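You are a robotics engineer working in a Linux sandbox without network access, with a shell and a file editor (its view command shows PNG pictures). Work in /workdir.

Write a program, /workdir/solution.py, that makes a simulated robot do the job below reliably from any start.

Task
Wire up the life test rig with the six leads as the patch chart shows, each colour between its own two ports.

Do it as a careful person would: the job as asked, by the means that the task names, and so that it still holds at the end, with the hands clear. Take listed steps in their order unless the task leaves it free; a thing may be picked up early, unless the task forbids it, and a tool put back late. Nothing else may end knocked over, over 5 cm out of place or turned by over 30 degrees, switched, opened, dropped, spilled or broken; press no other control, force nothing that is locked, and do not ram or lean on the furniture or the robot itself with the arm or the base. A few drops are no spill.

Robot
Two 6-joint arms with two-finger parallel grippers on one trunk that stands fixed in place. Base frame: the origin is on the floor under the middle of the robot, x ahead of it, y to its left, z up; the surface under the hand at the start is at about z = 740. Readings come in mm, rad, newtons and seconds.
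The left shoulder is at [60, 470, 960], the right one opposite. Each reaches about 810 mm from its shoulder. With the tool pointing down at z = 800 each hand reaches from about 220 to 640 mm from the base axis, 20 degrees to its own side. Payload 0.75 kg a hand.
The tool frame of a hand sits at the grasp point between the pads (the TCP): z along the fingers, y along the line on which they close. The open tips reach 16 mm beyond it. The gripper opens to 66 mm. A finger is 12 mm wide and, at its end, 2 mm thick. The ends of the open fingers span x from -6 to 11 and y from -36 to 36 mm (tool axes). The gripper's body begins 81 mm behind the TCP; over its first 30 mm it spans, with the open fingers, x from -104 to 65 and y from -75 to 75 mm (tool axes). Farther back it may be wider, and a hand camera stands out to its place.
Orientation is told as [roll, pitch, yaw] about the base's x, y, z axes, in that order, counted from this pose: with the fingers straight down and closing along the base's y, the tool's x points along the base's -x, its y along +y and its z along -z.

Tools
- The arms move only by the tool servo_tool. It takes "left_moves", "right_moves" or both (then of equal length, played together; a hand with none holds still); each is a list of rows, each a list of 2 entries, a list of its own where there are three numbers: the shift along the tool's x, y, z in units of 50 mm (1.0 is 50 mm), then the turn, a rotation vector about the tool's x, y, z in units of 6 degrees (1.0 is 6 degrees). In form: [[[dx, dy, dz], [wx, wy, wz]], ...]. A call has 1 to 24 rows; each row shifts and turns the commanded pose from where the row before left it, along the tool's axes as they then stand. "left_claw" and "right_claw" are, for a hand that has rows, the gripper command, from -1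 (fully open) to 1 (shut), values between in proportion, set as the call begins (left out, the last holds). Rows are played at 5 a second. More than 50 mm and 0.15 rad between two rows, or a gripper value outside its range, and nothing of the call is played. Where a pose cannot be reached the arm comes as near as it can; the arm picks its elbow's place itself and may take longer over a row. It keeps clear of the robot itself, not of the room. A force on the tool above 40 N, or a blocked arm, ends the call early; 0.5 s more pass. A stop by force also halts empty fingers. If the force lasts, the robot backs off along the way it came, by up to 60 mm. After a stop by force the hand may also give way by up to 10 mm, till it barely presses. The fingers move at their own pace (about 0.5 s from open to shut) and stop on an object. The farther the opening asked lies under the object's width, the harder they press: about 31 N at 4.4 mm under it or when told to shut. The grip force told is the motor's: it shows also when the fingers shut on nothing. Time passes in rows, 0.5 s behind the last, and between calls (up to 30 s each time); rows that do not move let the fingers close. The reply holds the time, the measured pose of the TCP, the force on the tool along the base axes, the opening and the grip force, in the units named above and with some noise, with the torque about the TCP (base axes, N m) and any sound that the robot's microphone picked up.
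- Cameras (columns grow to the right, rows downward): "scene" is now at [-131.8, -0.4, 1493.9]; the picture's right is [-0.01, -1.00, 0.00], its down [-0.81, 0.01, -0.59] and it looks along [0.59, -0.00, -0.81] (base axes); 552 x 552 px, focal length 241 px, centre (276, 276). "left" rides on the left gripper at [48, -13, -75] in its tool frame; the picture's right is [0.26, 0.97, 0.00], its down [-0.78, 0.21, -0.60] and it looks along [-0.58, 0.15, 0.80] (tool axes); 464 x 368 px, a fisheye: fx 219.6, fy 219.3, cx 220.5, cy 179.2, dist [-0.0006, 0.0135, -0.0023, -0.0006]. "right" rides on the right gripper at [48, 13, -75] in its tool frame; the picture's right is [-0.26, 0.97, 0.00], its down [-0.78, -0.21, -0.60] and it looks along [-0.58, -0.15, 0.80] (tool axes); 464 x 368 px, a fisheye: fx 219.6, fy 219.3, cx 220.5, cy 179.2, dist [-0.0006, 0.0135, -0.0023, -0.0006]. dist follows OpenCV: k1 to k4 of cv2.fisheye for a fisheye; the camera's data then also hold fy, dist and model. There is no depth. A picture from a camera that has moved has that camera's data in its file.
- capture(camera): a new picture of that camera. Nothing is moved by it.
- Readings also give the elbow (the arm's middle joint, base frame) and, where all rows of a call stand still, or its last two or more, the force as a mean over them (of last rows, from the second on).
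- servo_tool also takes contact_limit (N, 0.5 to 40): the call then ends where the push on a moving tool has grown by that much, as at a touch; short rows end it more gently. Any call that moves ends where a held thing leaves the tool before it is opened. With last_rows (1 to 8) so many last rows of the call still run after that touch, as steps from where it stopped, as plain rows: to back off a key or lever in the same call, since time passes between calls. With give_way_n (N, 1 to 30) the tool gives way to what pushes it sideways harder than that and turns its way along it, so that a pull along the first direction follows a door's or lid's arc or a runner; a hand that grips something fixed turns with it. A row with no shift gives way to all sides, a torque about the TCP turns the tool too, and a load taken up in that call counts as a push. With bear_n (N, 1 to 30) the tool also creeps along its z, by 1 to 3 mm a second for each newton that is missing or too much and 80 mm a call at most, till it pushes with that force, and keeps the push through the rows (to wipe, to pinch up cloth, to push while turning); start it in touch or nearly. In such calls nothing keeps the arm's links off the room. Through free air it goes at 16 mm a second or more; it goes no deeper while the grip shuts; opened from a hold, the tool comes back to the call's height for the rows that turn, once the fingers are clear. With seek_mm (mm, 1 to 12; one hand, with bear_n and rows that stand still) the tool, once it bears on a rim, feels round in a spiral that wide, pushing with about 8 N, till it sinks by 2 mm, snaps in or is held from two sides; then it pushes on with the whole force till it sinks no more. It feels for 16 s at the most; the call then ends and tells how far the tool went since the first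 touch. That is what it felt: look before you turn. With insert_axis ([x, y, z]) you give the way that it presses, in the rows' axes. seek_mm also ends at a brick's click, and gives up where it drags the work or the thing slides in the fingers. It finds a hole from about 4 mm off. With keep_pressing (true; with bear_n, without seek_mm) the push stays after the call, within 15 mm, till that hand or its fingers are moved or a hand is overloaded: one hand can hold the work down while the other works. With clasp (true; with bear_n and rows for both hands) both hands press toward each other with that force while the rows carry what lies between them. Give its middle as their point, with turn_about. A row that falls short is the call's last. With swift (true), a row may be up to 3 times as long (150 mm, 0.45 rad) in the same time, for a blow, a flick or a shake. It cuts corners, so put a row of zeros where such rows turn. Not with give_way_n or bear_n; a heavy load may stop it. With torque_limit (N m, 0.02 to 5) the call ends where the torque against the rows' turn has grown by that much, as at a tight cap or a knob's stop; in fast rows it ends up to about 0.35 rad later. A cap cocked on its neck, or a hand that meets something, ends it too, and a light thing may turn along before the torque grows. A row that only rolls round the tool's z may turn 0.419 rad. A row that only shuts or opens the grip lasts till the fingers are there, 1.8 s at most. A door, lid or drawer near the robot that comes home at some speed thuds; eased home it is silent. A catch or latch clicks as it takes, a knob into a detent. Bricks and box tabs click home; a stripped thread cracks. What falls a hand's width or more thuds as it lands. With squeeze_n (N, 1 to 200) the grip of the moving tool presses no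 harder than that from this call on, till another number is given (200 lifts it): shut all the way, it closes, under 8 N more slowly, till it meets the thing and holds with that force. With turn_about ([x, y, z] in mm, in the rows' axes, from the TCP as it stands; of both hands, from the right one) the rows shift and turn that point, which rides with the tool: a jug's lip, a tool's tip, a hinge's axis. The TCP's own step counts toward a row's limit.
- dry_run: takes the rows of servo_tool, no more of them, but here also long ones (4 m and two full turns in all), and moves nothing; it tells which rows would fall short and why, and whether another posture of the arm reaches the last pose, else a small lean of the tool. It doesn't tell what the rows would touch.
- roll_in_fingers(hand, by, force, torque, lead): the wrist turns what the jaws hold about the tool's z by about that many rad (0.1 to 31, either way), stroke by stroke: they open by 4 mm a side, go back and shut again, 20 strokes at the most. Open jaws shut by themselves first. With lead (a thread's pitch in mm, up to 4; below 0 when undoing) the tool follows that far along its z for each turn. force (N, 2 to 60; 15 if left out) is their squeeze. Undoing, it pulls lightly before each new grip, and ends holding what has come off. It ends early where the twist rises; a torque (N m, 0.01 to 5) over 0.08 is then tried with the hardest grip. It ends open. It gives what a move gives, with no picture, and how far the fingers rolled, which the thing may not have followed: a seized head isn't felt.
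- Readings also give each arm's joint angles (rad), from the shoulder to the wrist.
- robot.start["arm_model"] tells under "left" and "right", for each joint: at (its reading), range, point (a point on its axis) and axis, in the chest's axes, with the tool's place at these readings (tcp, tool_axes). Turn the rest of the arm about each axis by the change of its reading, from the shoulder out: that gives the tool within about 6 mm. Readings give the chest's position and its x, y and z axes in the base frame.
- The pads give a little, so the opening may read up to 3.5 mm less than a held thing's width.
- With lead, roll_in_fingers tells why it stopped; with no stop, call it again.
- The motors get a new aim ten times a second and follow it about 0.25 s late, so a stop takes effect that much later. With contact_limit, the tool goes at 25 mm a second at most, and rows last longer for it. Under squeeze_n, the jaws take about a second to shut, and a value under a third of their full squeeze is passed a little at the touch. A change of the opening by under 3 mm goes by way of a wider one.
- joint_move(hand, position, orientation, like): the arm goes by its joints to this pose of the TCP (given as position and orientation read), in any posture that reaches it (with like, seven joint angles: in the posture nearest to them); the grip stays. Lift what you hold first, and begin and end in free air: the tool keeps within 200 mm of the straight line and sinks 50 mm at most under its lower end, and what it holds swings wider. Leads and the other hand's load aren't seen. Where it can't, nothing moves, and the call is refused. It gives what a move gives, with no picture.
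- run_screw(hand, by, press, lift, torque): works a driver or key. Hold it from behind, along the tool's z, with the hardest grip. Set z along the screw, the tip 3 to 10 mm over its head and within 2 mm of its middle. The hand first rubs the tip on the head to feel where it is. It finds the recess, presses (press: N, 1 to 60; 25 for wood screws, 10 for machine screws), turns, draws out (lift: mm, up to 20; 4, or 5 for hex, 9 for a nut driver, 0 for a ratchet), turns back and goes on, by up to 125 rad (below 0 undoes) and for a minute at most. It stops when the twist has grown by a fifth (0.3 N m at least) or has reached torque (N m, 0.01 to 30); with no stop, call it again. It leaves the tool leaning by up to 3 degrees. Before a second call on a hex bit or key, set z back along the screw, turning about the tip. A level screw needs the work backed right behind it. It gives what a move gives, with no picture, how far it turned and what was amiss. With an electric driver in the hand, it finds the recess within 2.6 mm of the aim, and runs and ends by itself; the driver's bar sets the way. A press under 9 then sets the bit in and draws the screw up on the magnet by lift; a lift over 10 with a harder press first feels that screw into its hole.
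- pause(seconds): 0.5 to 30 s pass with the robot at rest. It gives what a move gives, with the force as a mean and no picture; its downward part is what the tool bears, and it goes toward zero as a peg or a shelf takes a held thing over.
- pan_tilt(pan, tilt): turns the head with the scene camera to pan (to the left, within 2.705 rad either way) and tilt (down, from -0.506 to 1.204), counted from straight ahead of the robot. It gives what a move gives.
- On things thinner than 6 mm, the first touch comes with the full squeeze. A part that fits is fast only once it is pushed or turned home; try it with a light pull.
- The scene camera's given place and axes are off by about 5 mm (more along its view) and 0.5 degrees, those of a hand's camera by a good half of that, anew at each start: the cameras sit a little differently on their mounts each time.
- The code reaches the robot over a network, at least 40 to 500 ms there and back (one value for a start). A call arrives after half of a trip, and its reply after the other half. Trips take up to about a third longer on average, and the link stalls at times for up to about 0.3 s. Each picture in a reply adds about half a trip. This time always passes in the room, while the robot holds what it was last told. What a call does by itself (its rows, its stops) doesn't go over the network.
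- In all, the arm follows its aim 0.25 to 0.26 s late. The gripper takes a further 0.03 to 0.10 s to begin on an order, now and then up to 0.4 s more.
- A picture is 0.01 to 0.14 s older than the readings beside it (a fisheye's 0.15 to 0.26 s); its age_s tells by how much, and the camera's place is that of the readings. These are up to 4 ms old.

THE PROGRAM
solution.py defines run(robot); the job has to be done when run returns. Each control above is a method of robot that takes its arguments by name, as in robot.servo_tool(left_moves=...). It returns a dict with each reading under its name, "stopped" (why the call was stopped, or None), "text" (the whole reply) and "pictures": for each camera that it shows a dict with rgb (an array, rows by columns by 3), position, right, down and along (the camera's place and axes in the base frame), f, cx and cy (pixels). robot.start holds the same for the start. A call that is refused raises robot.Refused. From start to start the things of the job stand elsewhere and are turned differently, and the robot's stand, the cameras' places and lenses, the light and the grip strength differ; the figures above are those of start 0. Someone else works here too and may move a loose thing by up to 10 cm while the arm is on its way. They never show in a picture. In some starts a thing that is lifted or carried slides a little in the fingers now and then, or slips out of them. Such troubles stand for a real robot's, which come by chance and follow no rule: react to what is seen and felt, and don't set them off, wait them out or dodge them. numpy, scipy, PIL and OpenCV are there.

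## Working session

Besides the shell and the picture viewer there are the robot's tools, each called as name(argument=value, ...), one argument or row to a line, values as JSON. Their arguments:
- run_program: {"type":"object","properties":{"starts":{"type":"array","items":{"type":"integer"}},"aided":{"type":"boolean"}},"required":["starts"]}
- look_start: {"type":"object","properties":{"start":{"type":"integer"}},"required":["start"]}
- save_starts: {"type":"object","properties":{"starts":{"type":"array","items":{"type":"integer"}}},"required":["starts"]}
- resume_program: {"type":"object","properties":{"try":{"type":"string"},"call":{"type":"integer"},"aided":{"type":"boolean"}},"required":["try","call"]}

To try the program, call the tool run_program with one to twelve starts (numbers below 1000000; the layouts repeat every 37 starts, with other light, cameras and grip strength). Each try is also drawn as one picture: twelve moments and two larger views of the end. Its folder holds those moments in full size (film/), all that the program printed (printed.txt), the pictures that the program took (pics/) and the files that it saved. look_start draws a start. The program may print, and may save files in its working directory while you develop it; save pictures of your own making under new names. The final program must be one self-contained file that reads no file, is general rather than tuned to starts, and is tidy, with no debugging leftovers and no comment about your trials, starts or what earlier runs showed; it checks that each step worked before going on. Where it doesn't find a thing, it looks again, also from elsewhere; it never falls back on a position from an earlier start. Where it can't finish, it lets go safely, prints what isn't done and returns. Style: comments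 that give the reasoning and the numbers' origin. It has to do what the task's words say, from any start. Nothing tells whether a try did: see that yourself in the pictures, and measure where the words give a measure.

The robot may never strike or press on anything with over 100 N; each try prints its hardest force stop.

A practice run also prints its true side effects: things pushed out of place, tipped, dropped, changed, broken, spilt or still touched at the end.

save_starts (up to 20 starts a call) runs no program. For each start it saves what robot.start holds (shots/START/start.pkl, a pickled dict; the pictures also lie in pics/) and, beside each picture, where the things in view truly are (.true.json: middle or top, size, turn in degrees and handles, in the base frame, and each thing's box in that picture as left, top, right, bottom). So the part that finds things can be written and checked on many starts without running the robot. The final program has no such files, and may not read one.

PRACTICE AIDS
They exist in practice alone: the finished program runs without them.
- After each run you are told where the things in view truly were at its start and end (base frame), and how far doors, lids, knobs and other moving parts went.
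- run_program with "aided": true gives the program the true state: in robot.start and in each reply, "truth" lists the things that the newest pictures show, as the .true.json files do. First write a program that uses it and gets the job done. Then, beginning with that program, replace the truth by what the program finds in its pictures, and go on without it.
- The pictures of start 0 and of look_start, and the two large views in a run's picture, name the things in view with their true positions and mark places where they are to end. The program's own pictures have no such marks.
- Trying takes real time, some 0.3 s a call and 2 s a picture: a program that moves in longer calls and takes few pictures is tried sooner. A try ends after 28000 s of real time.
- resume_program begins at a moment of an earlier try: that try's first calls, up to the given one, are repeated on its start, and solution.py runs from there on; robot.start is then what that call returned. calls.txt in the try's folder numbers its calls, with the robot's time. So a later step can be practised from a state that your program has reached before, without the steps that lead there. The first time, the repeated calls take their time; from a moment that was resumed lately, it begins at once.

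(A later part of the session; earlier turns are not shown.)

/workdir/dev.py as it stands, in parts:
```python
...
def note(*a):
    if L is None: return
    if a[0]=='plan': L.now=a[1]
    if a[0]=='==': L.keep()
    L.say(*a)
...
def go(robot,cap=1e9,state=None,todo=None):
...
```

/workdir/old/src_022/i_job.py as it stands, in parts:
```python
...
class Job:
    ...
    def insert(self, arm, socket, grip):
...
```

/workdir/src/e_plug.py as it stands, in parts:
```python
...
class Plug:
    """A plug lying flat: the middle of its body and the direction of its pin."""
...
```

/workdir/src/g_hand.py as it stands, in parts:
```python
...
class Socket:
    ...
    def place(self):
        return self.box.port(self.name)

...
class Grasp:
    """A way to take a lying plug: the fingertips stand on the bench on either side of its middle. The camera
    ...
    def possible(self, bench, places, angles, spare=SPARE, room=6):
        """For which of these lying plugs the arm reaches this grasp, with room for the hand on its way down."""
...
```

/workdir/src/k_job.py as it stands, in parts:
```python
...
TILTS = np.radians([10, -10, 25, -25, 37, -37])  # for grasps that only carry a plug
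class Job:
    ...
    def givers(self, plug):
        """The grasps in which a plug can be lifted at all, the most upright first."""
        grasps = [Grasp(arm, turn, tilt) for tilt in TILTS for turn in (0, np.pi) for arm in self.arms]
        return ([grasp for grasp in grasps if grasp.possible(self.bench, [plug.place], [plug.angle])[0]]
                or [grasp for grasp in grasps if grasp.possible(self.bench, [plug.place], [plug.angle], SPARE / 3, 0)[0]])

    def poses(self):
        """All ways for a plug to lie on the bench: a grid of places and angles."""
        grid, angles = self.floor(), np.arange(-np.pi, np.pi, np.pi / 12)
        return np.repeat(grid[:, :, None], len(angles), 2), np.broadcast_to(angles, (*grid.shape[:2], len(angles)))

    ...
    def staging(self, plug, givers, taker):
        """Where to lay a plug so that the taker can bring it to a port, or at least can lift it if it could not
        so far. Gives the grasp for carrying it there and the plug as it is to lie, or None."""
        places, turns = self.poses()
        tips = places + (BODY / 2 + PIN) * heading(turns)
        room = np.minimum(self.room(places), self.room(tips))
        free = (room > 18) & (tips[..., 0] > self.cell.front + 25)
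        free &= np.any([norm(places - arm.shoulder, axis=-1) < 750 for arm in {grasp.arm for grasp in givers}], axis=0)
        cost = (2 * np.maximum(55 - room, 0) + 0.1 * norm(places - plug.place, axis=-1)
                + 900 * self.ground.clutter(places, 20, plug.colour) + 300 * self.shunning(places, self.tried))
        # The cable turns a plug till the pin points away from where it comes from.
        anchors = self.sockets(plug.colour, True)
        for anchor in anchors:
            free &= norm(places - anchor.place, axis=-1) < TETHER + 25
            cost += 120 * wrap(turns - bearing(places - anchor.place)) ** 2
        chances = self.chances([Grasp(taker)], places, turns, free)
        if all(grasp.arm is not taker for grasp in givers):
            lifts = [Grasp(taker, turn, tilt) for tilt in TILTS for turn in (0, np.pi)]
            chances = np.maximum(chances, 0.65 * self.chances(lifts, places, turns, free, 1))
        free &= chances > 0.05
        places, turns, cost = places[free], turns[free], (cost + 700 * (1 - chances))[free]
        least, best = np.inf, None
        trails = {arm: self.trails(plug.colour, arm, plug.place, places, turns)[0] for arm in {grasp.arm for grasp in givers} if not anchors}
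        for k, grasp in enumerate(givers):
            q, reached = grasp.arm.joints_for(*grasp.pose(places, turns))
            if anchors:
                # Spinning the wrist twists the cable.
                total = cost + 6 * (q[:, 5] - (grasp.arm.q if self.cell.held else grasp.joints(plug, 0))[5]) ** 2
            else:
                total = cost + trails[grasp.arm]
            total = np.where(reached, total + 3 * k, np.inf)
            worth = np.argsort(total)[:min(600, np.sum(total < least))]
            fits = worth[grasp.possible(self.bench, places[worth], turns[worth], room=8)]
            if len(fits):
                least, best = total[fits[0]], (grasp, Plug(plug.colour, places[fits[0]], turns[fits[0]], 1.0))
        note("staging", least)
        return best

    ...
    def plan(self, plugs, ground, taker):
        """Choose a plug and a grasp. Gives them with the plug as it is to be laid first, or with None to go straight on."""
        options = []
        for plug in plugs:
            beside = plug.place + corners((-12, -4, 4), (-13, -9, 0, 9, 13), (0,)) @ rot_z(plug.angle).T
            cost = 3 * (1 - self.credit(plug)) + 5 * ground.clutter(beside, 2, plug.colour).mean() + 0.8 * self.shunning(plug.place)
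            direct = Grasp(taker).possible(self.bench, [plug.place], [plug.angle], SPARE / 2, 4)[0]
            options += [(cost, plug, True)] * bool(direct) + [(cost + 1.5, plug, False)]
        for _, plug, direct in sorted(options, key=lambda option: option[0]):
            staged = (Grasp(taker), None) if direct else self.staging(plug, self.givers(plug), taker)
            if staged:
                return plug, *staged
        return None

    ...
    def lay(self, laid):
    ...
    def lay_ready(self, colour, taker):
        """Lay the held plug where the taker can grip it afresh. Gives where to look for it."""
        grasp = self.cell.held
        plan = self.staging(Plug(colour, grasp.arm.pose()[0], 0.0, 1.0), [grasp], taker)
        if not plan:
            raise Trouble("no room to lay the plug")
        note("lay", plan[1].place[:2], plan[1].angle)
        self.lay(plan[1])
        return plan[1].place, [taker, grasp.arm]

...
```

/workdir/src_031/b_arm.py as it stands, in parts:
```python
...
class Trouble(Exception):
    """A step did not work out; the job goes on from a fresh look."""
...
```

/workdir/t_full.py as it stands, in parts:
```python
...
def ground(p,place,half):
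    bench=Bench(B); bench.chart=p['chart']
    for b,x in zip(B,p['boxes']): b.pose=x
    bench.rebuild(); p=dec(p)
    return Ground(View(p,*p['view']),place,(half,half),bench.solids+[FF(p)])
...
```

```bash
cd /workdir && python - <<'E'
def sub(f,a,b,n=1):
    s=open(f).read(); assert s.count(a)==n,(f,a,s.count(a)); open(f,'w').write(s.replace(a,b))
f='src/k_job.py'
sub(f,'''        """The grasps in which a plug can be lifted at all, the most upright first."""
        grasps = [Grasp(arm, turn, tilt) for tilt in TILTS for turn in (0, np.pi) for arm in self.arms]
        return ([grasp for grasp in grasps if grasp.possible(self.bench, [plug.place], [plug.angle])[0]]
                or [grasp for grasp in grasps if grasp.possible(self.bench, [plug.place], [plug.angle], SPARE / 3, 0)[0]])
''','''        """The grasps in which a plug can be lifted at all, with a cost for leaning and for having little to spare."""
        grasps, pose = [Grasp(arm, turn, tilt) for tilt in TILTS for turn in (0, np.pi) for arm in self.arms], ([plug.place], [plug.angle])
        return {grasp: 40 * abs(grasp.tilt) + 250 * (not grasp.possible(self.bench, *pose)[0])
                for grasp in grasps if grasp.possible(self.bench, *pose, SPARE / 3, 0)[0]}
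''')
sub(f,"        for k, grasp in enumerate(givers):\n","        for grasp, awkward in givers.items():\n")
sub(f,"total + 3 * k, np.inf)","total + awkward, np.inf)")
sub(f,"0.0, 1.0), [grasp], taker)","0.0, 1.0), {grasp: 0}, taker)")
sub(f,'''            options += [(cost, plug, True)] * bool(direct) + [(cost + 1.5, plug, False)]
        for _, plug, direct in sorted(options, key=lambda option: option[0]):
            staged = (Grasp(taker), None) if direct else self.staging(plug, self.givers(plug), taker)
            if staged:
''','''            # If it cannot be laid for the taker, the other arm may lay it better for itself first.
            options += [(cost, plug, None)] * bool(direct) + [(cost + (1.5 if arm is taker else 6), plug, arm) for arm in self.arms]
        for _, plug, arm in sorted(options, key=lambda option: option[0]):
            staged = self.staging(plug, self.givers(plug), arm) if arm else (Grasp(taker), None)
            if staged:
''')
sub(f,'''        places, turns = self.poses()
        tips = places''','''        if not givers:
            return None
        places, turns = self.poses()
        tips = places''')
E
(python t_smoke.py 44,40 v > o1.txt & python t_smoke.py 48,46 v > o2.txt; wait); grep -hE "^[0-9]|staging" o1.txt o2.txt | tr -s ' ' | sed ':a;N;$!ba;s/\n staging/ /g'
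```

```text
 staging 2125.13  184.69
44 black | r t0 -0.6 lay (291 181) -1.8 1708 land d280 | l bNEG b1 | l t0 0.2 lay (391 301) 1.0 | l cCOM b1 cpu 6.7 sim 74  174.40
44 white land d280 | r c1 b1 | r t0 0.2 lay (331 -359) -2.9 | r sC b1 cpu 4.2 sim 43  646.98  268.67
44 yellow | l t0 0.2 lay (291 141) -1.6 147 | r t0 -0.4 lay (291 -359) 2.9 197 land d276 | r c2 b1 | r sA b1 cpu 10.3 sim 97  601.77  268.67
44 blue | l t0 0.2 lay (291 141) -1.6 146 | r t0 -0.4 lay (291 -359) 2.9 197 land d245 | r c3 b1 | r sB b1 cpu 11.2 sim 97
44 red land d274 | l bPOS b1 | l sFEED b1 cpu 3.4 sim 39  373.55
44 green | r t0 0.6 lay (311 181) 1.0 39 land d260 | l bEARTH b1 | l sEARTH b1 cpu 8.9 sim 81  292.58  84.35
40 black | r t0 0.2 lay (279 -78) 2.1 28 | l t0 -0.2 lay (379 402) 1.3 19 land d286 | l bNEG b1 | l cCOM b1 cpu 7.5 sim 78  95.39
40 white | r t0 0.2 lay (479 -358) -1.0 45 land d282 | r c1 b1 | r sC b1 cpu 4.6 sim 59  307.77  110.23
40 yellow | l t0 0.2 lay (279 62) -2.1 9 | r t0 -0.2 lay (279 -138) 2.4 60 land d281 | r c2 b1 | r sA b1 cpu 9.0 sim 86  288.42  104.23
40 blue | l t0 0.2 lay (279 1.83) -1.8 2 | r t0 0.2 lay (279 -138) 2.4 60 land d257 | r c3 b1 | r sB b1 cpu 9.2 sim 82
40 red land d282 | l bPOS b1 | l sFEED b1 cpu 2.1 sim 37  284.83  72.57
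40 green | r t0 0.2 lay (279 -58) 2.4 2 | l t0 -0.2 lay (379 382) 1.3 6 land d254 | l bEARTH b1 | l sEARTH b1 cpu 11.4 sim 80  403.50  484.21
48 black | r t3 -0.2 lay (294 -30.5) 1.6 89 | l t0 0.2 lay (314 430) 1.6 104 land d313 | l bNEG b1 | l cCOM b1 cpu 7.6 sim 77  131.94
48 white land d278 | r c1 b1 | r t0 0.2 lay (294 -210) -2.1 | r sC b1 cpu 3.2 sim 41  369.03  297.14
48 yellow | l t0 0.2 lay (294 -50) -1.6 59 | r t0 0.2 lay (314 -330) -1.6 189 land d273 | r c2 b1 | r sA b1 cpu 8.3 sim 82  327.79  297.45
48 blue | l t3 -0.2 lay (314 -50) -1.3 45 | r t0 0.2 lay (314 -330) -1.6 190 land d247 | r c3 b1 | r sB b1 cpu 9.0 sim 85
48 red land d277 | l bPOS b1 | l sFEED b1 cpu 2.9 sim 39  363.57  178.90
48 green | r t0 0.2 lay (294 -50) 1.6 72 | l t3 0.2 lay (314 430) 1.6 49 land d272 | l bEARTH b1 | l sEARTH b1 cpu 9.7 sim 94  272.17
46 black | l t3 0.4 lay (312 439) 1.6 89 land d309 | l bNEG b1 | l cCOM b1 cpu 5.5 sim 71  219.33  78.30
46 white | r t0 0.2 lay (292 -221) -2.1 179 land d277 | r c1 b1 | r t0 0.2 lay (292 -181) -2.6 | r sC b1 cpu 5.3 sim 58  382.64  219.35
46 yellow | l t0 0.2 lay (292 -41.4) -1.6 73 | r t0 0.2 lay (292 -221) -2.1 179 land d281 | r c2 b1 | r sA b1 cpu 8.2 sim 82  313.34  219.35
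46 blue | l t0 0.2 lay (292 -41.4) -1.6 25 | r t0 0.2 lay (292 -221) -2.1 179 land d256 | r c3 b1 | r sB b1 cpu 9.2 sim 83
46 red land d277 | l bPOS b1 | l sFEED b1 cpu 2.3 sim 38  362.82  138.74
46 green | r t0 -0.2 lay (292 -1.43) 2.4 48 | l t0 -0.2 lay (312 419) 1.6 14 land d266 | l bEARTH b1 | l sEARTH b1 cpu 8.5 sim 86
```

```bash
cd /workdir && python - <<'E'
def sub(f,a,b,n=1):
    s=open(f).read(); assert s.count(a)==n,(f,a,s.count(a)); open(f,'w').write(s.replace(a,b))
f='src/k_job.py'
sub(f,'''so far. Gives the grasp for carrying it there and the plug as it is to lie, or None."""
        if not givers:
            return None
''','''so far. Gives the cost, the grasp for carrying it there and the plug as it is to lie (infinite, None, None if there is no way)."""
        best = np.inf, None, None
        if not givers:
            return best
''')
sub(f,"        least, best = np.inf, None\n","")
sub(f,"np.sum(total < least))]","np.sum(total < best[0]))]")
sub(f,'''                least, best = total[fits[0]], (grasp, Plug(plug.colour, places[fits[0]], turns[fits[0]], 1.0))
        note("staging", least)''','''                best = total[fits[0]], grasp, Plug(plug.colour, places[fits[0]], turns[fits[0]], 1.0)
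        note("staging", best[0])''')
sub(f,'''        for _, plug, arm in sorted(options, key=lambda option: option[0]):
            staged = self.staging(plug, self.givers(plug), arm) if arm else (Grasp(taker), None)
            if staged:
                return plug, *staged
        return None
''','''        least, best = np.inf, None
        for _, plug, arm in sorted(options, key=lambda option: option[0]):
            # Beyond a cost of 1000 the cable would not come to lie on free ground.
            if least < 1000 or best and self.tried and arm not in (None, taker):
                break
            cost, grasp, laid = self.staging(plug, self.givers(plug), arm) if arm else (0, Grasp(taker), None)
            if cost < least:
                least, best = cost, (plug, grasp, laid)
        return best
''')
sub(f,'''        plan = self.staging(Plug(colour, grasp.arm.pose()[0], 0.0, 1.0), {grasp: 0}, taker)
        if not plan:
            raise Trouble("no room to lay the plug")
        note("lay", plan[1].place[:2], plan[1].angle)
        self.lay(plan[1])
        return plan[1].place, [taker, grasp.arm]
''','''        laid = self.staging(Plug(colour, grasp.arm.pose()[0], 0.0, 1.0), {grasp: 0}, taker)[2]
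        if not laid:
            raise Trouble("no room to lay the plug")
        note("lay", laid.place[:2], laid.angle)
        self.lay(laid)
        return laid.place, [taker, grasp.arm]
''')
E
(python t_smoke.py 44 v > o1.txt & python t_smoke.py 45 v > o2.txt; wait); grep -hE "^[0-9]|staging" o1.txt o2.txt | tr -s ' ' | sed ':a;N;$!ba;s/\n staging/ /g'
cat > solution.py <<'E'
import sys; sys.path.insert(0,'/workdir')
from dev import *
def run(robot): go(robot, cap=2100)
E
```

```text
 staging 2125.13  6626.06  276.64  397.94  184.69
44 black | r t0 0.2 lay (251 -379) 2.9 239 | r t0 0.6 lay (311 181) 1.0 48 land d280 | l bNEG b1 | l t0 0.2 lay (391 301) 1.0 | l cCOM b1 cpu 14.1 sim 98  174.40
44 white land d280 | r c1 b1 | r t0 0.2 lay (331 -359) -2.9 | r sC b1 cpu 3.8 sim 43  646.98  268.67
44 yellow | l t0 0.2 lay (291 141) -1.6 147 | r t0 -0.4 lay (291 -359) 2.9 197 land d276 | r c2 b1 | r sA b1 cpu 8.9 sim 97  601.77  268.67
44 blue | l t0 0.2 lay (291 141) -1.6 146 | r t0 -0.4 lay (291 -359) 2.9 197 land d245 | r c3 b1 | r sB b1 cpu 9.3 sim 97
44 red land d274 | l bPOS b1 | l sFEED b1 cpu 2.5 sim 39  373.55
44 green | r t0 0.6 lay (311 181) 1.0 39 land d260 | l bEARTH b1 | l sEARTH b1 cpu 7.7 sim 81  364.89  279.12
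45 black | r t3 -0.4 lay (279 148) 1.6 35 | l t0 0.2 lay (399 368) 1.0 102 land d292 | l bNEG b1 | l cCOM b1 cpu 7.8 sim 84  247.83  159.62
45 white | r t0 0.2 lay (279 -232) -2.4 195 land d283 | r c1 b1 | r t0 0.2 lay (319 -252) -1.8 | r sC b1 cpu 5.5 sim 60  365.92
45 yellow | l t0 0.4 lay (279 -152) -1.6 37 land d281 | r c2 b1 | r sA b1 cpu 5.2 sim 66  326.19
45 blue | l t0 0.4 lay (279 -152) -1.6 16 land d252 | r c3 b1 | r sB b1 cpu 4.7 sim 69
45 red land d279 | l bPOS b1 | l sFEED b1 cpu 3.1 sim 38  425.69  162.81
45 green | r t0 0.2 lay (279 -92) 1.6 120 | l t3 0.2 lay (359 388) 1.3 72 land d261 | l bEARTH b1 | l sEARTH b1 cpu 11.4 sim 88
```

run_program(
  starts=[77,81,85,49,50,51,52,53,54,55,56,57],
  aided=true,
)

```text
start 77: the program ran to its end; ended at 1908 s after 1028 calls; force stops 0; side effects: none; picture: runs/032_start77/film.png
truly, at the start (base frame, mm): red lead middle [584.0, 478.0, 744.0]; red plug middle [466.0, 420.0, 746.0], turned -54.0 degrees; red plug middle [496.0, 392.0, 746.0], turned -62.0 degrees; green lead middle [461.0, -328.0, 743.0]; green plug middle [331.0, -328.0, 746.0], turned -74.0 degrees; green plug middle [341.0, -364.0, 746.0], turned -74.0 degrees; black lead middle [500.0, -192.0, 748.0]; black plug middle [400.0, -114.0, 746.0], turned -120.0 degrees; black plug middle [381.0, -146.0, 746.0], turned -120.0 degrees; yellow lead middle [597.0, 471.0, 744.0]; yellow plug middle [484.0, 533.0, 746.0], turned -115.0 degrees; yellow plug middle [473.0, 498.0, 747.0], turned -110.0 degrees; blue lead middle [407.0, 350.0, 743.0]; blue plug middle [277.0, 352.0, 746.0], turned -74.0 degrees; blue plug middle [288.0, 315.0, 746.0], turned -74.0 degrees; white lead middle [616.0, -171.0, 743.0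]
truly, at the end (base frame, mm): red lead middle [640.0, 136.0, 797.0]; red plug middle [554.0, 171.0, 813.0], turned 102.0 degrees; red plug middle [556.0, 145.0, 810.0], turned -118.0 degrees; green lead middle [472.0, 157.0, 834.0]; black lead middle [606.0, 73.0, 816.0]; black plug middle [554.0, 20.0, 813.0], turned 80.0 degrees; black plug middle [553.0, 125.0, 813.0], turned -88.0 degrees; yellow lead middle [551.0, 75.0, 827.0]; yellow plug middle [495.0, 139.0, 765.0], turned -90.0 degrees; yellow plug middle [565.0, -63.0, 813.0], turned -25.0 degrees; blue lead middle [545.0, 5.0, 836.0]; blue plug middle [420.0, 13.0, 798.0], turned -178.0 degrees; blue plug middle [571.0, -105.0, 813.0], turned -18.0 degrees; white lead middle [530.0, -64.0, 831.0]; white plug middle [559.0, -22.0, 813.0], turned -77.0 degrees; white plug middle [423.0, -30.0, 799.0], turned 6.0 degrees
filled 10

start 81: the program ran to its end; ended at 1625 s after 1026 calls; force stops 0; side effects: none; picture: runs/032_start81/film.png
truly, at the start (base frame, mm): red lead middle [329.0, 236.0, 743.0]; red plug middle [208.0, 277.0, 746.0], turned -100.0 degrees; red plug middle [201.0, 239.0, 746.0], turned -99.0 degrees; green lead middle [428.0, -469.0, 743.0]; green plug middle [310.0, -418.0, 746.0], turned -105.0 degrees; green plug middle [300.0, -454.0, 746.0], turned -105.0 degrees; black lead middle [438.0, -228.0, 743.0]; black plug middle [307.0, -231.0, 746.0], turned -64.0 degrees; black plug middle [324.0, -265.0, 746.0], turned -64.0 degrees; yellow lead middle [486.0, 361.0, 743.0]; yellow plug middle [371.0, 417.0, 746.0], turned -108.0 degrees; yellow plug middle [359.0, 381.0, 746.0], turned -108.0 degrees; blue lead middle [350.0, 178.0, 744.0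]; blue plug middle [219.0, 154.0, 746.0], turned -75.0 degrees; blue plug middle [239.0, 130.0, 746.0], turned -81.0 degrees; white lead middle [464.0, -370.0, 743.0]
truly, at the end (base frame, mm): red lead middle [400.0, 91.0, 800.0]; red plug middle [319.0, 15.0, 798.0], turned 175.0 degrees; red plug middle [466.0, 87.0, 813.0], turned -88.0 degrees; green lead middle [439.0, 138.0, 803.0]; green plug middle [286.0, 250.0, 748.0], turned -127.0 degrees; green plug middle [461.0, 131.0, 813.0], turned 148.0 degrees; black lead middle [467.0, -26.0, 834.0]; black plug middle [442.0, -53.0, 813.0], turned -108.0 degrees; black plug middle [471.0, 41.0, 813.0], turned 95.0 degrees; yellow lead middle [425.0, -46.0, 824.0]; yellow plug middle [440.0, -136.0, 813.0], turned 8.0 degrees; yellow plug middle [317.0, -28.0, 798.0], turned 86.0 degrees; blue lead middle [395.0, -69.0, 848.0]; blue plug middle [316.0, -70.0, 798.0], turned 88.0 degrees; blue plug middle [438.0, -178.0, 814.0], turned -159.0 degrees; white lead middle [398.0, -69.0, 837.0]
filled 11

start 85: the program ran to its end; ended at 1731 s after 1047 calls; force stops 6, the hardest at 48 N; side effects: none; picture: runs/032_start85/film.png
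truly, at the start (base frame, mm): red lead middle [362.0, 303.0, 743.0]; red plug middle [257.0, 377.0, 746.0], turned -117.0 degrees; red plug middle [240.0, 343.0, 746.0], turned -117.0 degrees; green lead middle [359.0, -186.0, 743.0]; green plug middle [236.0, -223.0, 746.0], turned -65.0 degrees; green plug middle [252.0, -257.0, 746.0], turned -65.0 degrees; black lead middle [391.0, -81.0, 743.0]; black plug middle [282.0, -124.0, 746.0], turned -59.0 degrees; black plug middle [301.0, -157.0, 746.0], turned -59.0 degrees; yellow lead middle [366.0, 580.0, 743.0]; yellow plug middle [256.0, 515.0, 746.0], turned -51.0 degrees; yellow plug middle [280.0, 485.0, 746.0], turned -51.0 degrees; blue lead middle [397.0, 252.0, 744.0]; blue plug middle [285.0, 255.0, 746.0], turned -110.0 degrees; blue plug middle [272.0, 219.0, 746.0], turned -110.0 degrees; white lead middle [454.0, -307.0, 743.0]
truly, at the end (base frame, mm): red lead middle [466.0, 208.0, 815.0]; red plug middle [363.0, 151.0, 798.0], turned 92.0 degrees; green lead middle [472.0, 152.0, 832.0]; green plug middle [361.0, 194.0, 799.0], turned 92.0 degrees; green plug middle [504.0, 216.0, 817.0], turned 160.0 degrees; black lead middle [549.0, 69.0, 822.0]; black plug middle [493.0, 33.0, 813.0], turned 91.0 degrees; yellow lead middle [429.0, 53.0, 831.0]; yellow plug middle [365.0, 108.0, 798.0], turned 114.0 degrees; yellow plug middle [493.0, -51.0, 813.0], turned -84.0 degrees; blue lead middle [471.0, -46.0, 855.0]; blue plug middle [493.0, -93.0, 813.0], turned -88.0 degrees; blue plug middle [367.0, 65.0, 798.0], turned 94.0 degrees; white lead middle [458.0, -50.0, 827.0]; white plug middle [493.0, -9.0, 813.0], turned -92.0 degrees; white plug middle [369.0, 22.0, 798.0], turned 6.0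 degrees
filled 12

start 49: the program ran to its end; ended at 1244 s after 784 calls; force stops 0; side effects: none; picture: runs/032_start49/film.png
truly, at the start (base frame, mm): red lead middle [480.0, 429.0, 743.0]; red plug middle [364.0, 483.0, 746.0], turned -106.0 degrees; red plug middle [353.0, 447.0, 746.0], turned -106.0 degrees; green lead middle [470.0, -242.0, 743.0]; green plug middle [342.0, -247.0, 746.0], turned -81.0 degrees; green plug middle [349.0, -285.0, 746.0], turned -78.0 degrees; black lead middle [571.0, -100.0, 743.0]; black plug middle [460.0, -49.0, 746.0], turned -63.0 degrees; black plug middle [477.0, -83.0, 746.0], turned -63.0 degrees; yellow lead middle [617.0, 478.0, 743.0]; yellow plug middle [491.0, 504.0, 746.0], turned -93.0 degrees; yellow plug middle [489.0, 466.0, 746.0], turned -93.0 degrees; blue lead middle [475.0, 280.0, 743.0]; blue plug middle [356.0, 282.0, 746.0], turned -100.0 degrees; blue plug middle [349.0, 245.0, 746.0], turned -100.0 degrees; white lead middle [544.0, -201.0, 744.0]
truly, at the end (base frame, mm): red lead middle [564.0, 122.0, 859.0]; red plug middle [593.0, 229.0, 813.0], turned -154.0 degrees; red plug middle [460.0, 153.0, 798.0], turned -93.0 degrees; green lead middle [563.0, 174.0, 840.0]; green plug middle [599.0, 273.0, 813.0], turned -146.0 degrees; green plug middle [458.0, 196.0, 798.0], turned -3.0 degrees; black lead middle [639.0, 143.0, 825.0]; black plug middle [592.0, 65.0, 813.0], turned 84.0 degrees; black plug middle [586.0, 184.0, 813.0], turned -86.0 degrees; yellow lead middle [572.0, 92.0, 833.0]; yellow plug middle [461.0, 110.0, 798.0], turned -155.0 degrees; yellow plug middle [597.0, -19.0, 813.0], turned -21.0 degrees; blue lead middle [576.0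, 36.0, 859.0]; blue plug middle [599.0, -61.0, 813.0], turned -44.0 degrees; blue plug middle [463.0, 67.0, 799.0], turned 108.0 degrees; white lead middle [565.0, -20.0, 829.0]
filled 12

start 50: the program ran to its end; ended at 1534 s after 975 calls; force stops 0; side effects: none; picture: runs/032_start50/film.png
truly, at the start (base frame, mm): red lead middle [455.0, 285.0, 743.0]; red plug middle [327.0, 286.0, 746.0], turned -82.0 degrees; red plug middle [332.0, 248.0, 746.0], turned -82.0 degrees; green lead middle [423.0, -549.0, 743.0]; green plug middle [306.0, -498.0, 746.0], turned -105.0 degrees; green plug middle [296.0, -535.0, 746.0], turned -105.0 degrees; black lead middle [547.0, -328.0, 743.0]; black plug middle [428.0, -281.0, 746.0], turned -103.0 degrees; black plug middle [420.0, -318.0, 746.0], turned -103.0 degrees; yellow lead middle [563.0, 394.0, 743.0]; yellow plug middle [435.0, 404.0, 746.0], turned -86.0 degrees; yellow plug middle [438.0, 366.0, 746.0], turned -86.0 degrees; blue lead middle [356.0, 211.0, 743.0]; blue plug middle [233.0, 169.0, 746.0], turned -52.0 degrees; blue plug middle [256.0, 139.0, 746.0], turned -52.0 degrees; white lead middle [411.0, -432.0, 743.0]
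truly, at the end (base frame, mm): red lead middle [445.0, 36.0, 812.0]; red plug middle [359.0, -48.0, 798.0], turned 178.0 degrees; red plug middle [502.0, 19.0, 813.0], turned -99.0 degrees; green lead middle [446.0, -7.0, 848.0]; green plug middle [504.0, 63.0, 813.0], turned -100.0 degrees; green plug middle [356.0, -5.0, 798.0], turned 88.0 degrees; black lead middle [608.0, 50.0, 787.0]; black plug middle [657.0, 228.0, 746.0], turned 168.0 degrees; black plug middle [500.0, -26.0, 813.0], turned -106.0 degrees; yellow lead middle [453.0, -132.0, 829.0]; yellow plug middle [363.0, -90.0, 798.0], turned 93.0 degrees; blue lead middle [503.0, -152.0, 841.0]; blue plug middle [367.0, -133.0, 798.0], turned -86.0 degrees; white lead middle [462.0, -220.0, 807.0]; white plug middle [523.0, -174.0, 813.0], turned -100.0 degrees; white plug middle [371.0, -176.0, 798.0], turned 2.0 degrees
filled 11

start 51: the program ran to its end; ended at 1191 s after 796 calls; force stops 1, the hardest at 40 N; side effects: none; picture: runs/032_start51/film.png
truly, at the start (base frame, mm): red lead middle [417.0, 282.0, 743.0]; red plug middle [305.0, 303.0, 746.0], turned -115.0 degrees; red plug middle [289.0, 269.0, 746.0], turned -115.0 degrees; green lead middle [572.0, -447.0, 743.0]; green plug middle [477.0, -360.0, 746.0], turned -124.0 degrees; green plug middle [456.0, -392.0, 746.0], turned -124.0 degrees; black lead middle [407.0, -257.0, 743.0]; black plug middle [302.0, -183.0, 746.0], turned -116.0 degrees; black plug middle [285.0, -217.0, 746.0], turned -115.0 degrees; yellow lead middle [450.0, 383.0, 743.0]; yellow plug middle [338.0, 446.0, 746.0], turned -111.0 degrees; yellow plug middle [324.0, 410.0, 746.0], turned -111.0 degrees; blue lead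 middle [570.0, 265.0, 743.0]; blue plug middle [442.0, 261.0, 746.0], turned -80.0 degrees; blue plug middle [448.0, 224.0, 746.0], turned -80.0 degrees; white lead middle [495.0, -300.0, 743.0]
truly, at the end (base frame, mm): red lead middle [490.0, 124.0, 805.0]; red plug middle [546.0, 128.0, 813.0], turned -88.0 degrees; red plug middle [397.0, 76.0, 798.0], turned -88.0 degrees; green lead middle [495.0, 171.0, 812.0]; green plug middle [393.0, 118.0, 798.0], turned 89.0 degrees; black lead middle [579.0, -34.0, 846.0]; black plug middle [566.0, -22.0, 813.0], turned 170.0 degrees; yellow lead middle [500.0, -19.0, 837.0]; yellow plug middle [401.0, 33.0, 798.0], turned 4.0 degrees; yellow plug middle [553.0, -105.0, 813.0], turned -90.0 degrees; blue lead middle [494.0, -57.0, 829.0]; blue plug middle [405.0, -10.0, 798.0], turned 95.0 degrees; blue plug middle [546.0, -147.0, 813.0], turned -98.0 degrees; white lead middle [497.0, -114.0, 816.0]; white plug middle [559.0, -64.0, 813.0], turned -94.0 degrees; white plug middle [410.0, -53.0, 798.0], turned 6.0 degrees
filled 12

start 52: the program ran to its end; ended at 1797 s after 1037 calls; force stops 1, the hardest at 40 N; side effects: none; picture: runs/032_start52/film.png
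truly, at the start (base frame, mm): red lead middle [411.0, 365.0, 743.0]; red plug middle [283.0, 366.0, 746.0], turned -82.0 degrees; red plug middle [288.0, 328.0, 746.0], turned -82.0 degrees; green lead middle [441.0, -331.0, 743.0]; green plug middle [316.0, -304.0, 746.0], turned -93.0 degrees; green plug middle [314.0, -342.0, 746.0], turned -93.0 degrees; black lead middle [425.0, -86.0, 743.0]; black plug middle [296.0, -84.0, 746.0], turned -57.0 degrees; black plug middle [316.0, -116.0, 746.0], turned -57.0 degrees; yellow lead middle [439.0, 446.0, 743.0]; yellow plug middle [322.0, 499.0, 746.0], turned -105.0 degrees; yellow plug middle [312.0, 462.0, 746.0], turned -105.0 degrees; blue lead middle [406.0, 216.0, 743.0]; blue plug middle [285.0, 258.0, 746.0], turned -101.0 degrees; blue plug middle [278.0, 221.0, 746.0], turned -101.0 degrees; white lead middle [432.0, -199.0, 743.0]
truly, at the end (base frame, mm): red lead middle [490.0, 94.0, 840.0]; red plug middle [572.0, 140.0, 813.0], turned -84.0 degrees; green lead middle [497.0, 119.0, 832.0]; green plug middle [570.0, 185.0, 813.0], turned -81.0 degrees; black lead middle [626.0, 66.0, 815.0]; black plug middle [575.0, 95.0, 813.0], turned -83.0 degrees; black plug middle [552.0, -5.0, 814.0], turned 76.0 degrees; yellow lead middle [503.0, 18.0, 818.0]; yellow plug middle [424.0, 61.0, 798.0], turned -171.0 degrees; yellow plug middle [555.0, -89.0, 813.0], turned -25.0 degrees; blue lead middle [534.0, -15.0, 830.0]; blue plug middle [425.0, 18.0, 798.0], turned 180.0 degrees; blue plug middle [558.0, -131.0, 813.0], turned -22.0 degrees; white lead middle [495.0, -1.0, 811.0]; white plug middle [426.0, -25.0, 798.0], turned 90.0 degrees; white plug middle [553.0, -47.0, 814.0], turned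 -89.0 degrees
filled 12

start 53: the program ran to its end; ended at 1200 s after 820 calls; force stops 0; side effects: none; picture: runs/032_start53/film.png
truly, at the start (base frame, mm): red lead middle [487.0, 424.0, 743.0]; red plug middle [367.0, 471.0, 746.0], turned -103.0 degrees; red plug middle [359.0, 434.0, 746.0], turned -103.0 degrees; green lead middle [564.0, -306.0, 743.0]; green plug middle [440.0, -273.0, 746.0], turned -96.0 degrees; green plug middle [436.0, -311.0, 746.0], turned -96.0 degrees; black lead middle [603.0, -116.0, 743.0]; black plug middle [504.0, -40.0, 746.0], turned -96.0 degrees; black plug middle [500.0, -77.0, 746.0], turned -96.0 degrees; yellow lead middle [571.0, 482.0, 743.0]; yellow plug middle [483.0, 575.0, 746.0], turned -128.0 degrees; yellow plug middle [460.0, 545.0, 746.0], turned -128.0 degrees; blue lead middle [518.0, 321.0, 743.0]; blue plug middle [395.0, 338.0, 746.0], turned -98.0 degrees; blue plug middle [390.0, 300.0, 746.0], turned -98.0 degrees; white lead middle [458.0, -171.0, 743.0]
truly, at the end (base frame, mm): red lead middle [549.0, 125.0, 834.0]; red plug middle [591.0, 213.0, 813.0], turned -157.0 degrees; red plug middle [459.0, 142.0, 798.0], turned 5.0 degrees; green lead middle [480.0, 273.0, 863.0]; green plug middle [461.0, 185.0, 798.0], turned 90.0 degrees; black lead middle [644.0, 105.0, 802.0]; black plug middle [589.0, 69.0, 813.0], turned -91.0 degrees; black plug middle [594.0, 169.0, 813.0], turned -82.0 degrees; yellow lead middle [568.0, 94.0, 837.0]; yellow plug middle [456.0, 99.0, 798.0], turned -157.0 degrees; yellow plug middle [591.0, -15.0, 813.0], turned -25.0 degrees; blue lead middle [563.0, 54.0, 833.0]; blue plug middle [454.0, 57.0, 798.0], turned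 -166.0 degrees; blue plug middle [591.0, -56.0, 813.0], turned -21.0 degrees; white lead middle [562.0, -13.0, 830.0]; white plug middle [590.0, 27.0, 813.0], turned -69.0 degrees
filled 12

start 54: the program ran to its end; ended at 1282 s after 811 calls; force stops 0; side effects: none; picture: runs/032_start54/film.png
truly, at the start (base frame, mm): red lead middle [620.0, 374.0, 743.0]; red plug middle [494.0, 399.0, 746.0], turned -93.0 degrees; red plug middle [492.0, 361.0, 746.0], turned -93.0 degrees; green lead middle [393.0, -343.0, 743.0]; green plug middle [299.0, -256.0, 746.0], turned -124.0 degrees; green plug middle [277.0, -288.0, 746.0], turned -124.0 degrees; black lead middle [549.0, -136.0, 779.0]; black plug middle [436.0, -120.0, 746.0], turned -93.0 degrees; black plug middle [434.0, -158.0, 746.0], turned -93.0 degrees; yellow lead middle [423.0, 329.0, 743.0]; yellow plug middle [319.0, 405.0, 746.0], turned -117.0 degrees; yellow plug middle [302.0, 371.0, 746.0], turned -117.0 degrees; blue lead middle [469.0, 245.0, 743.0]; blue plug middle [351.0, 280.0, 746.0], turned -110.0 degrees; blue plug middle [338.0, 244.0, 746.0], turned -110.0 degrees; white lead middle [481.0, -213.0, 743.0]
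truly, at the end (base frame, mm): red lead middle [489.0, 156.0, 812.0]; red plug middle [414.0, 62.0, 798.0], turned -179.0 degrees; green lead middle [532.0, 91.0, 843.0]; green plug middle [412.0, 105.0, 798.0], turned -1.0 degrees; black lead middle [618.0, 68.0, 816.0]; black plug middle [549.0, 100.0, 813.0], turned -89.0 degrees; yellow lead middle [521.0, 19.0, 838.0]; yellow plug middle [417.0, 19.0, 798.0], turned 91.0 degrees; yellow plug middle [568.0, -72.0, 813.0], turned -84.0 degrees; blue lead middle [517.0, -103.0, 815.0]; blue plug middle [419.0, -24.0, 798.0], turned 96.0 degrees; blue plug middle [566.0, -113.0, 815.0], turned -88.0 degrees; white lead middle [516.0, -74.0, 820.0]; white plug middle [570.0, -30.0, 813.0], turned -81.0 degrees; white plug middle [421.0, -67.0, 798.0], turned 3.0 degrees; bright switch middle [322.0, 595.0, 744.0], turned -96.0 degrees
filled 12

start 55: the program ran to its end; ended at 1361 s after 858 calls; force stops 0; side effects: none; picture: runs/032_start55/film.png
truly, at the start (base frame, mm): red lead middle [417.0, 313.0, 743.0]; red plug middle [296.0, 346.0, 746.0], turned -103.0 degrees; red plug middle [287.0, 309.0, 746.0], turned -103.0 degrees; green lead middle [498.0, -405.0, 743.0]; green plug middle [374.0, -426.0, 746.0], turned -72.0 degrees; green plug middle [383.0, -463.0, 746.0], turned -70.0 degrees; black lead middle [460.0, -227.0, 743.0]; black plug middle [333.0, -220.0, 746.0], turned -56.0 degrees; black plug middle [355.0, -252.0, 746.0], turned -56.0 degrees; yellow lead middle [493.0, 402.0, 743.0]; yellow plug middle [366.0, 416.0, 746.0], turned -88.0 degrees; yellow plug middle [367.0, 378.0, 746.0], turned -88.0 degrees; blue lead middle [559.0, 193.0, 743.0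]; blue plug middle [460.0, 267.0, 746.0], turned -129.0 degrees; blue plug middle [436.0, 237.0, 746.0], turned -129.0 degrees; white lead middle [549.0, -330.0, 743.0]
truly, at the end (base frame, mm): red lead middle [500.0, 60.0, 804.0]; red plug middle [563.0, 63.0, 813.0], turned -86.0 degrees; red plug middle [411.0, 21.0, 799.0], turned -96.0 degrees; green lead middle [514.0, 29.0, 849.0]; green plug middle [412.0, 64.0, 798.0], turned 78.0 degrees; green plug middle [554.0, 107.0, 815.0], turned -175.0 degrees; black lead middle [539.0, -6.0, 828.0]; yellow lead middle [495.0, -51.0, 809.0]; yellow plug middle [409.0, -22.0, 798.0], turned 177.0 degrees; yellow plug middle [561.0, -150.0, 813.0], turned -26.0 degrees; blue lead middle [525.0, -69.0, 842.0]; blue plug middle [407.0, -65.0, 798.0], turned -91.0 degrees; blue plug middle [564.0, -192.0, 813.0], turned -25.0 degrees; white lead middle [484.0, -68.0, 816.0]; white plug middle [405.0, -108.0, 798.0], turned 86.0 degrees; bright switch middle [322.0, 545.0, 744.0], turned -96.0 degrees
filled 12

start 56: the program ran to its end; ended at 1260 s after 763 calls; force stops 0; side effects: none; picture: runs/032_start56/film.png
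truly, at the start (base frame, mm): red lead middle [451.0, 315.0, 743.0]; red plug middle [325.0, 337.0, 746.0], turned -91.0 degrees; red plug middle [324.0, 299.0, 746.0], turned -91.0 degrees; green lead middle [600.0, -459.0, 743.0]; green plug middle [477.0, -424.0, 746.0], turned -97.0 degrees; green plug middle [472.0, -462.0, 746.0], turned -97.0 degrees; black lead middle [598.0, -324.0, 743.0]; black plug middle [498.0, -245.0, 746.0], turned -120.0 degrees; black plug middle [479.0, -277.0, 746.0], turned -120.0 degrees; yellow lead middle [582.0, 384.0, 743.0]; yellow plug middle [458.0, 416.0, 746.0], turned -96.0 degrees; yellow plug middle [454.0, 379.0, 746.0], turned -96.0 degrees; blue lead middle [462.0, 225.0, 743.0]; blue plug middle [344.0, 261.0, 746.0], turned -108.0 degrees; blue plug middle [332.0, 224.0, 746.0], turned -108.0 degrees; white lead middle [426.0, -397.0, 743.0]
truly, at the end (base frame, mm): red lead middle [504.0, 18.0, 867.0]; red plug middle [550.0, 86.0, 813.0], turned -92.0 degrees; red plug middle [421.0, 15.0, 798.0], turned 176.0 degrees; green lead middle [519.0, 35.0, 869.0]; green plug middle [421.0, 58.0, 798.0], turned -2.0 degrees; black lead middle [609.0, -5.0, 810.0]; black plug middle [570.0, -53.0, 813.0], turned 67.0 degrees; black plug middle [543.0, 42.0, 813.0], turned -101.0 degrees; yellow lead middle [539.0, -42.0, 834.0]; yellow plug middle [582.0, -136.0, 813.0], turned -1.0 degrees; yellow plug middle [422.0, -28.0, 798.0], turned 0.0 degrees; blue lead middle [539.0, -62.0, 846.0]; blue plug middle [422.0, -71.0, 798.0], turned -89.0 degrees; blue plug middle [588.0, -177.0, 813.0], turned -27.0 degrees; white lead middle [539.0, -155.0, 818.0]; white plug middle [576.0, -94.0, 813.0], turned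 -85.0 degrees
filled 12

start 57: the program ran to its end; ended at 1612 s after 862 calls; force stops 0; side effects: none; picture: runs/032_start57/film.png
truly, at the start (base frame, mm): red lead middle [493.0, 334.0, 743.0]; red plug middle [373.0, 380.0, 746.0], turned -103.0 degrees; red plug middle [365.0, 343.0, 746.0], turned -103.0 degrees; green lead middle [434.0, -255.0, 743.0]; green plug middle [310.0, -240.0, 746.0], turned -84.0 degrees; green plug middle [305.0, -279.0, 746.0], turned -92.0 degrees; black lead middle [492.0, -116.0, 792.0]; black plug middle [427.0, -162.0, 746.0], turned -50.0 degrees; black plug middle [451.0, -191.0, 746.0], turned -50.0 degrees; yellow lead middle [423.0, 490.0, 743.0]; yellow plug middle [297.0, 464.0, 746.0], turned -70.0 degrees; yellow plug middle [310.0, 428.0, 746.0], turned -70.0 degrees; blue lead middle [442.0, 228.0, 743.0]; blue plug middle [333.0, 281.0, 746.0], turned -107.0 degrees; blue plug middle [322.0, 244.0, 746.0], turned -107.0 degrees; white lead middle [532.0, -260.0, 743.0]
truly, at the end (base frame, mm): red lead middle [499.0, 157.0, 811.0]; red plug middle [401.0, 81.0, 798.0], turned 175.0 degrees; red plug middle [560.0, 140.0, 813.0], turned -87.0 degrees; green lead middle [509.0, 188.0, 819.0]; green plug middle [402.0, 124.0, 798.0], turned 86.0 degrees; green plug middle [556.0, 185.0, 813.0], turned -174.0 degrees; black lead middle [565.0, 22.0, 834.0]; black plug middle [565.0, 95.0, 813.0], turned -96.0 degrees; black plug middle [537.0, -8.0, 813.0], turned 167.0 degrees; yellow lead middle [512.0, 11.0, 851.0]; yellow plug middle [540.0, -91.0, 813.0], turned -88.0 degrees; yellow plug middle [401.0, 38.0, 798.0], turned 91.0 degrees; blue lead middle [492.0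, -39.0, 849.0]; blue plug middle [401.0, -5.0, 798.0], turned 91.0 degrees; blue plug middle [541.0, -133.0, 813.0], turned -179.0 degrees; white lead middle [476.0, -7.0, 813.0]
filled 12
```

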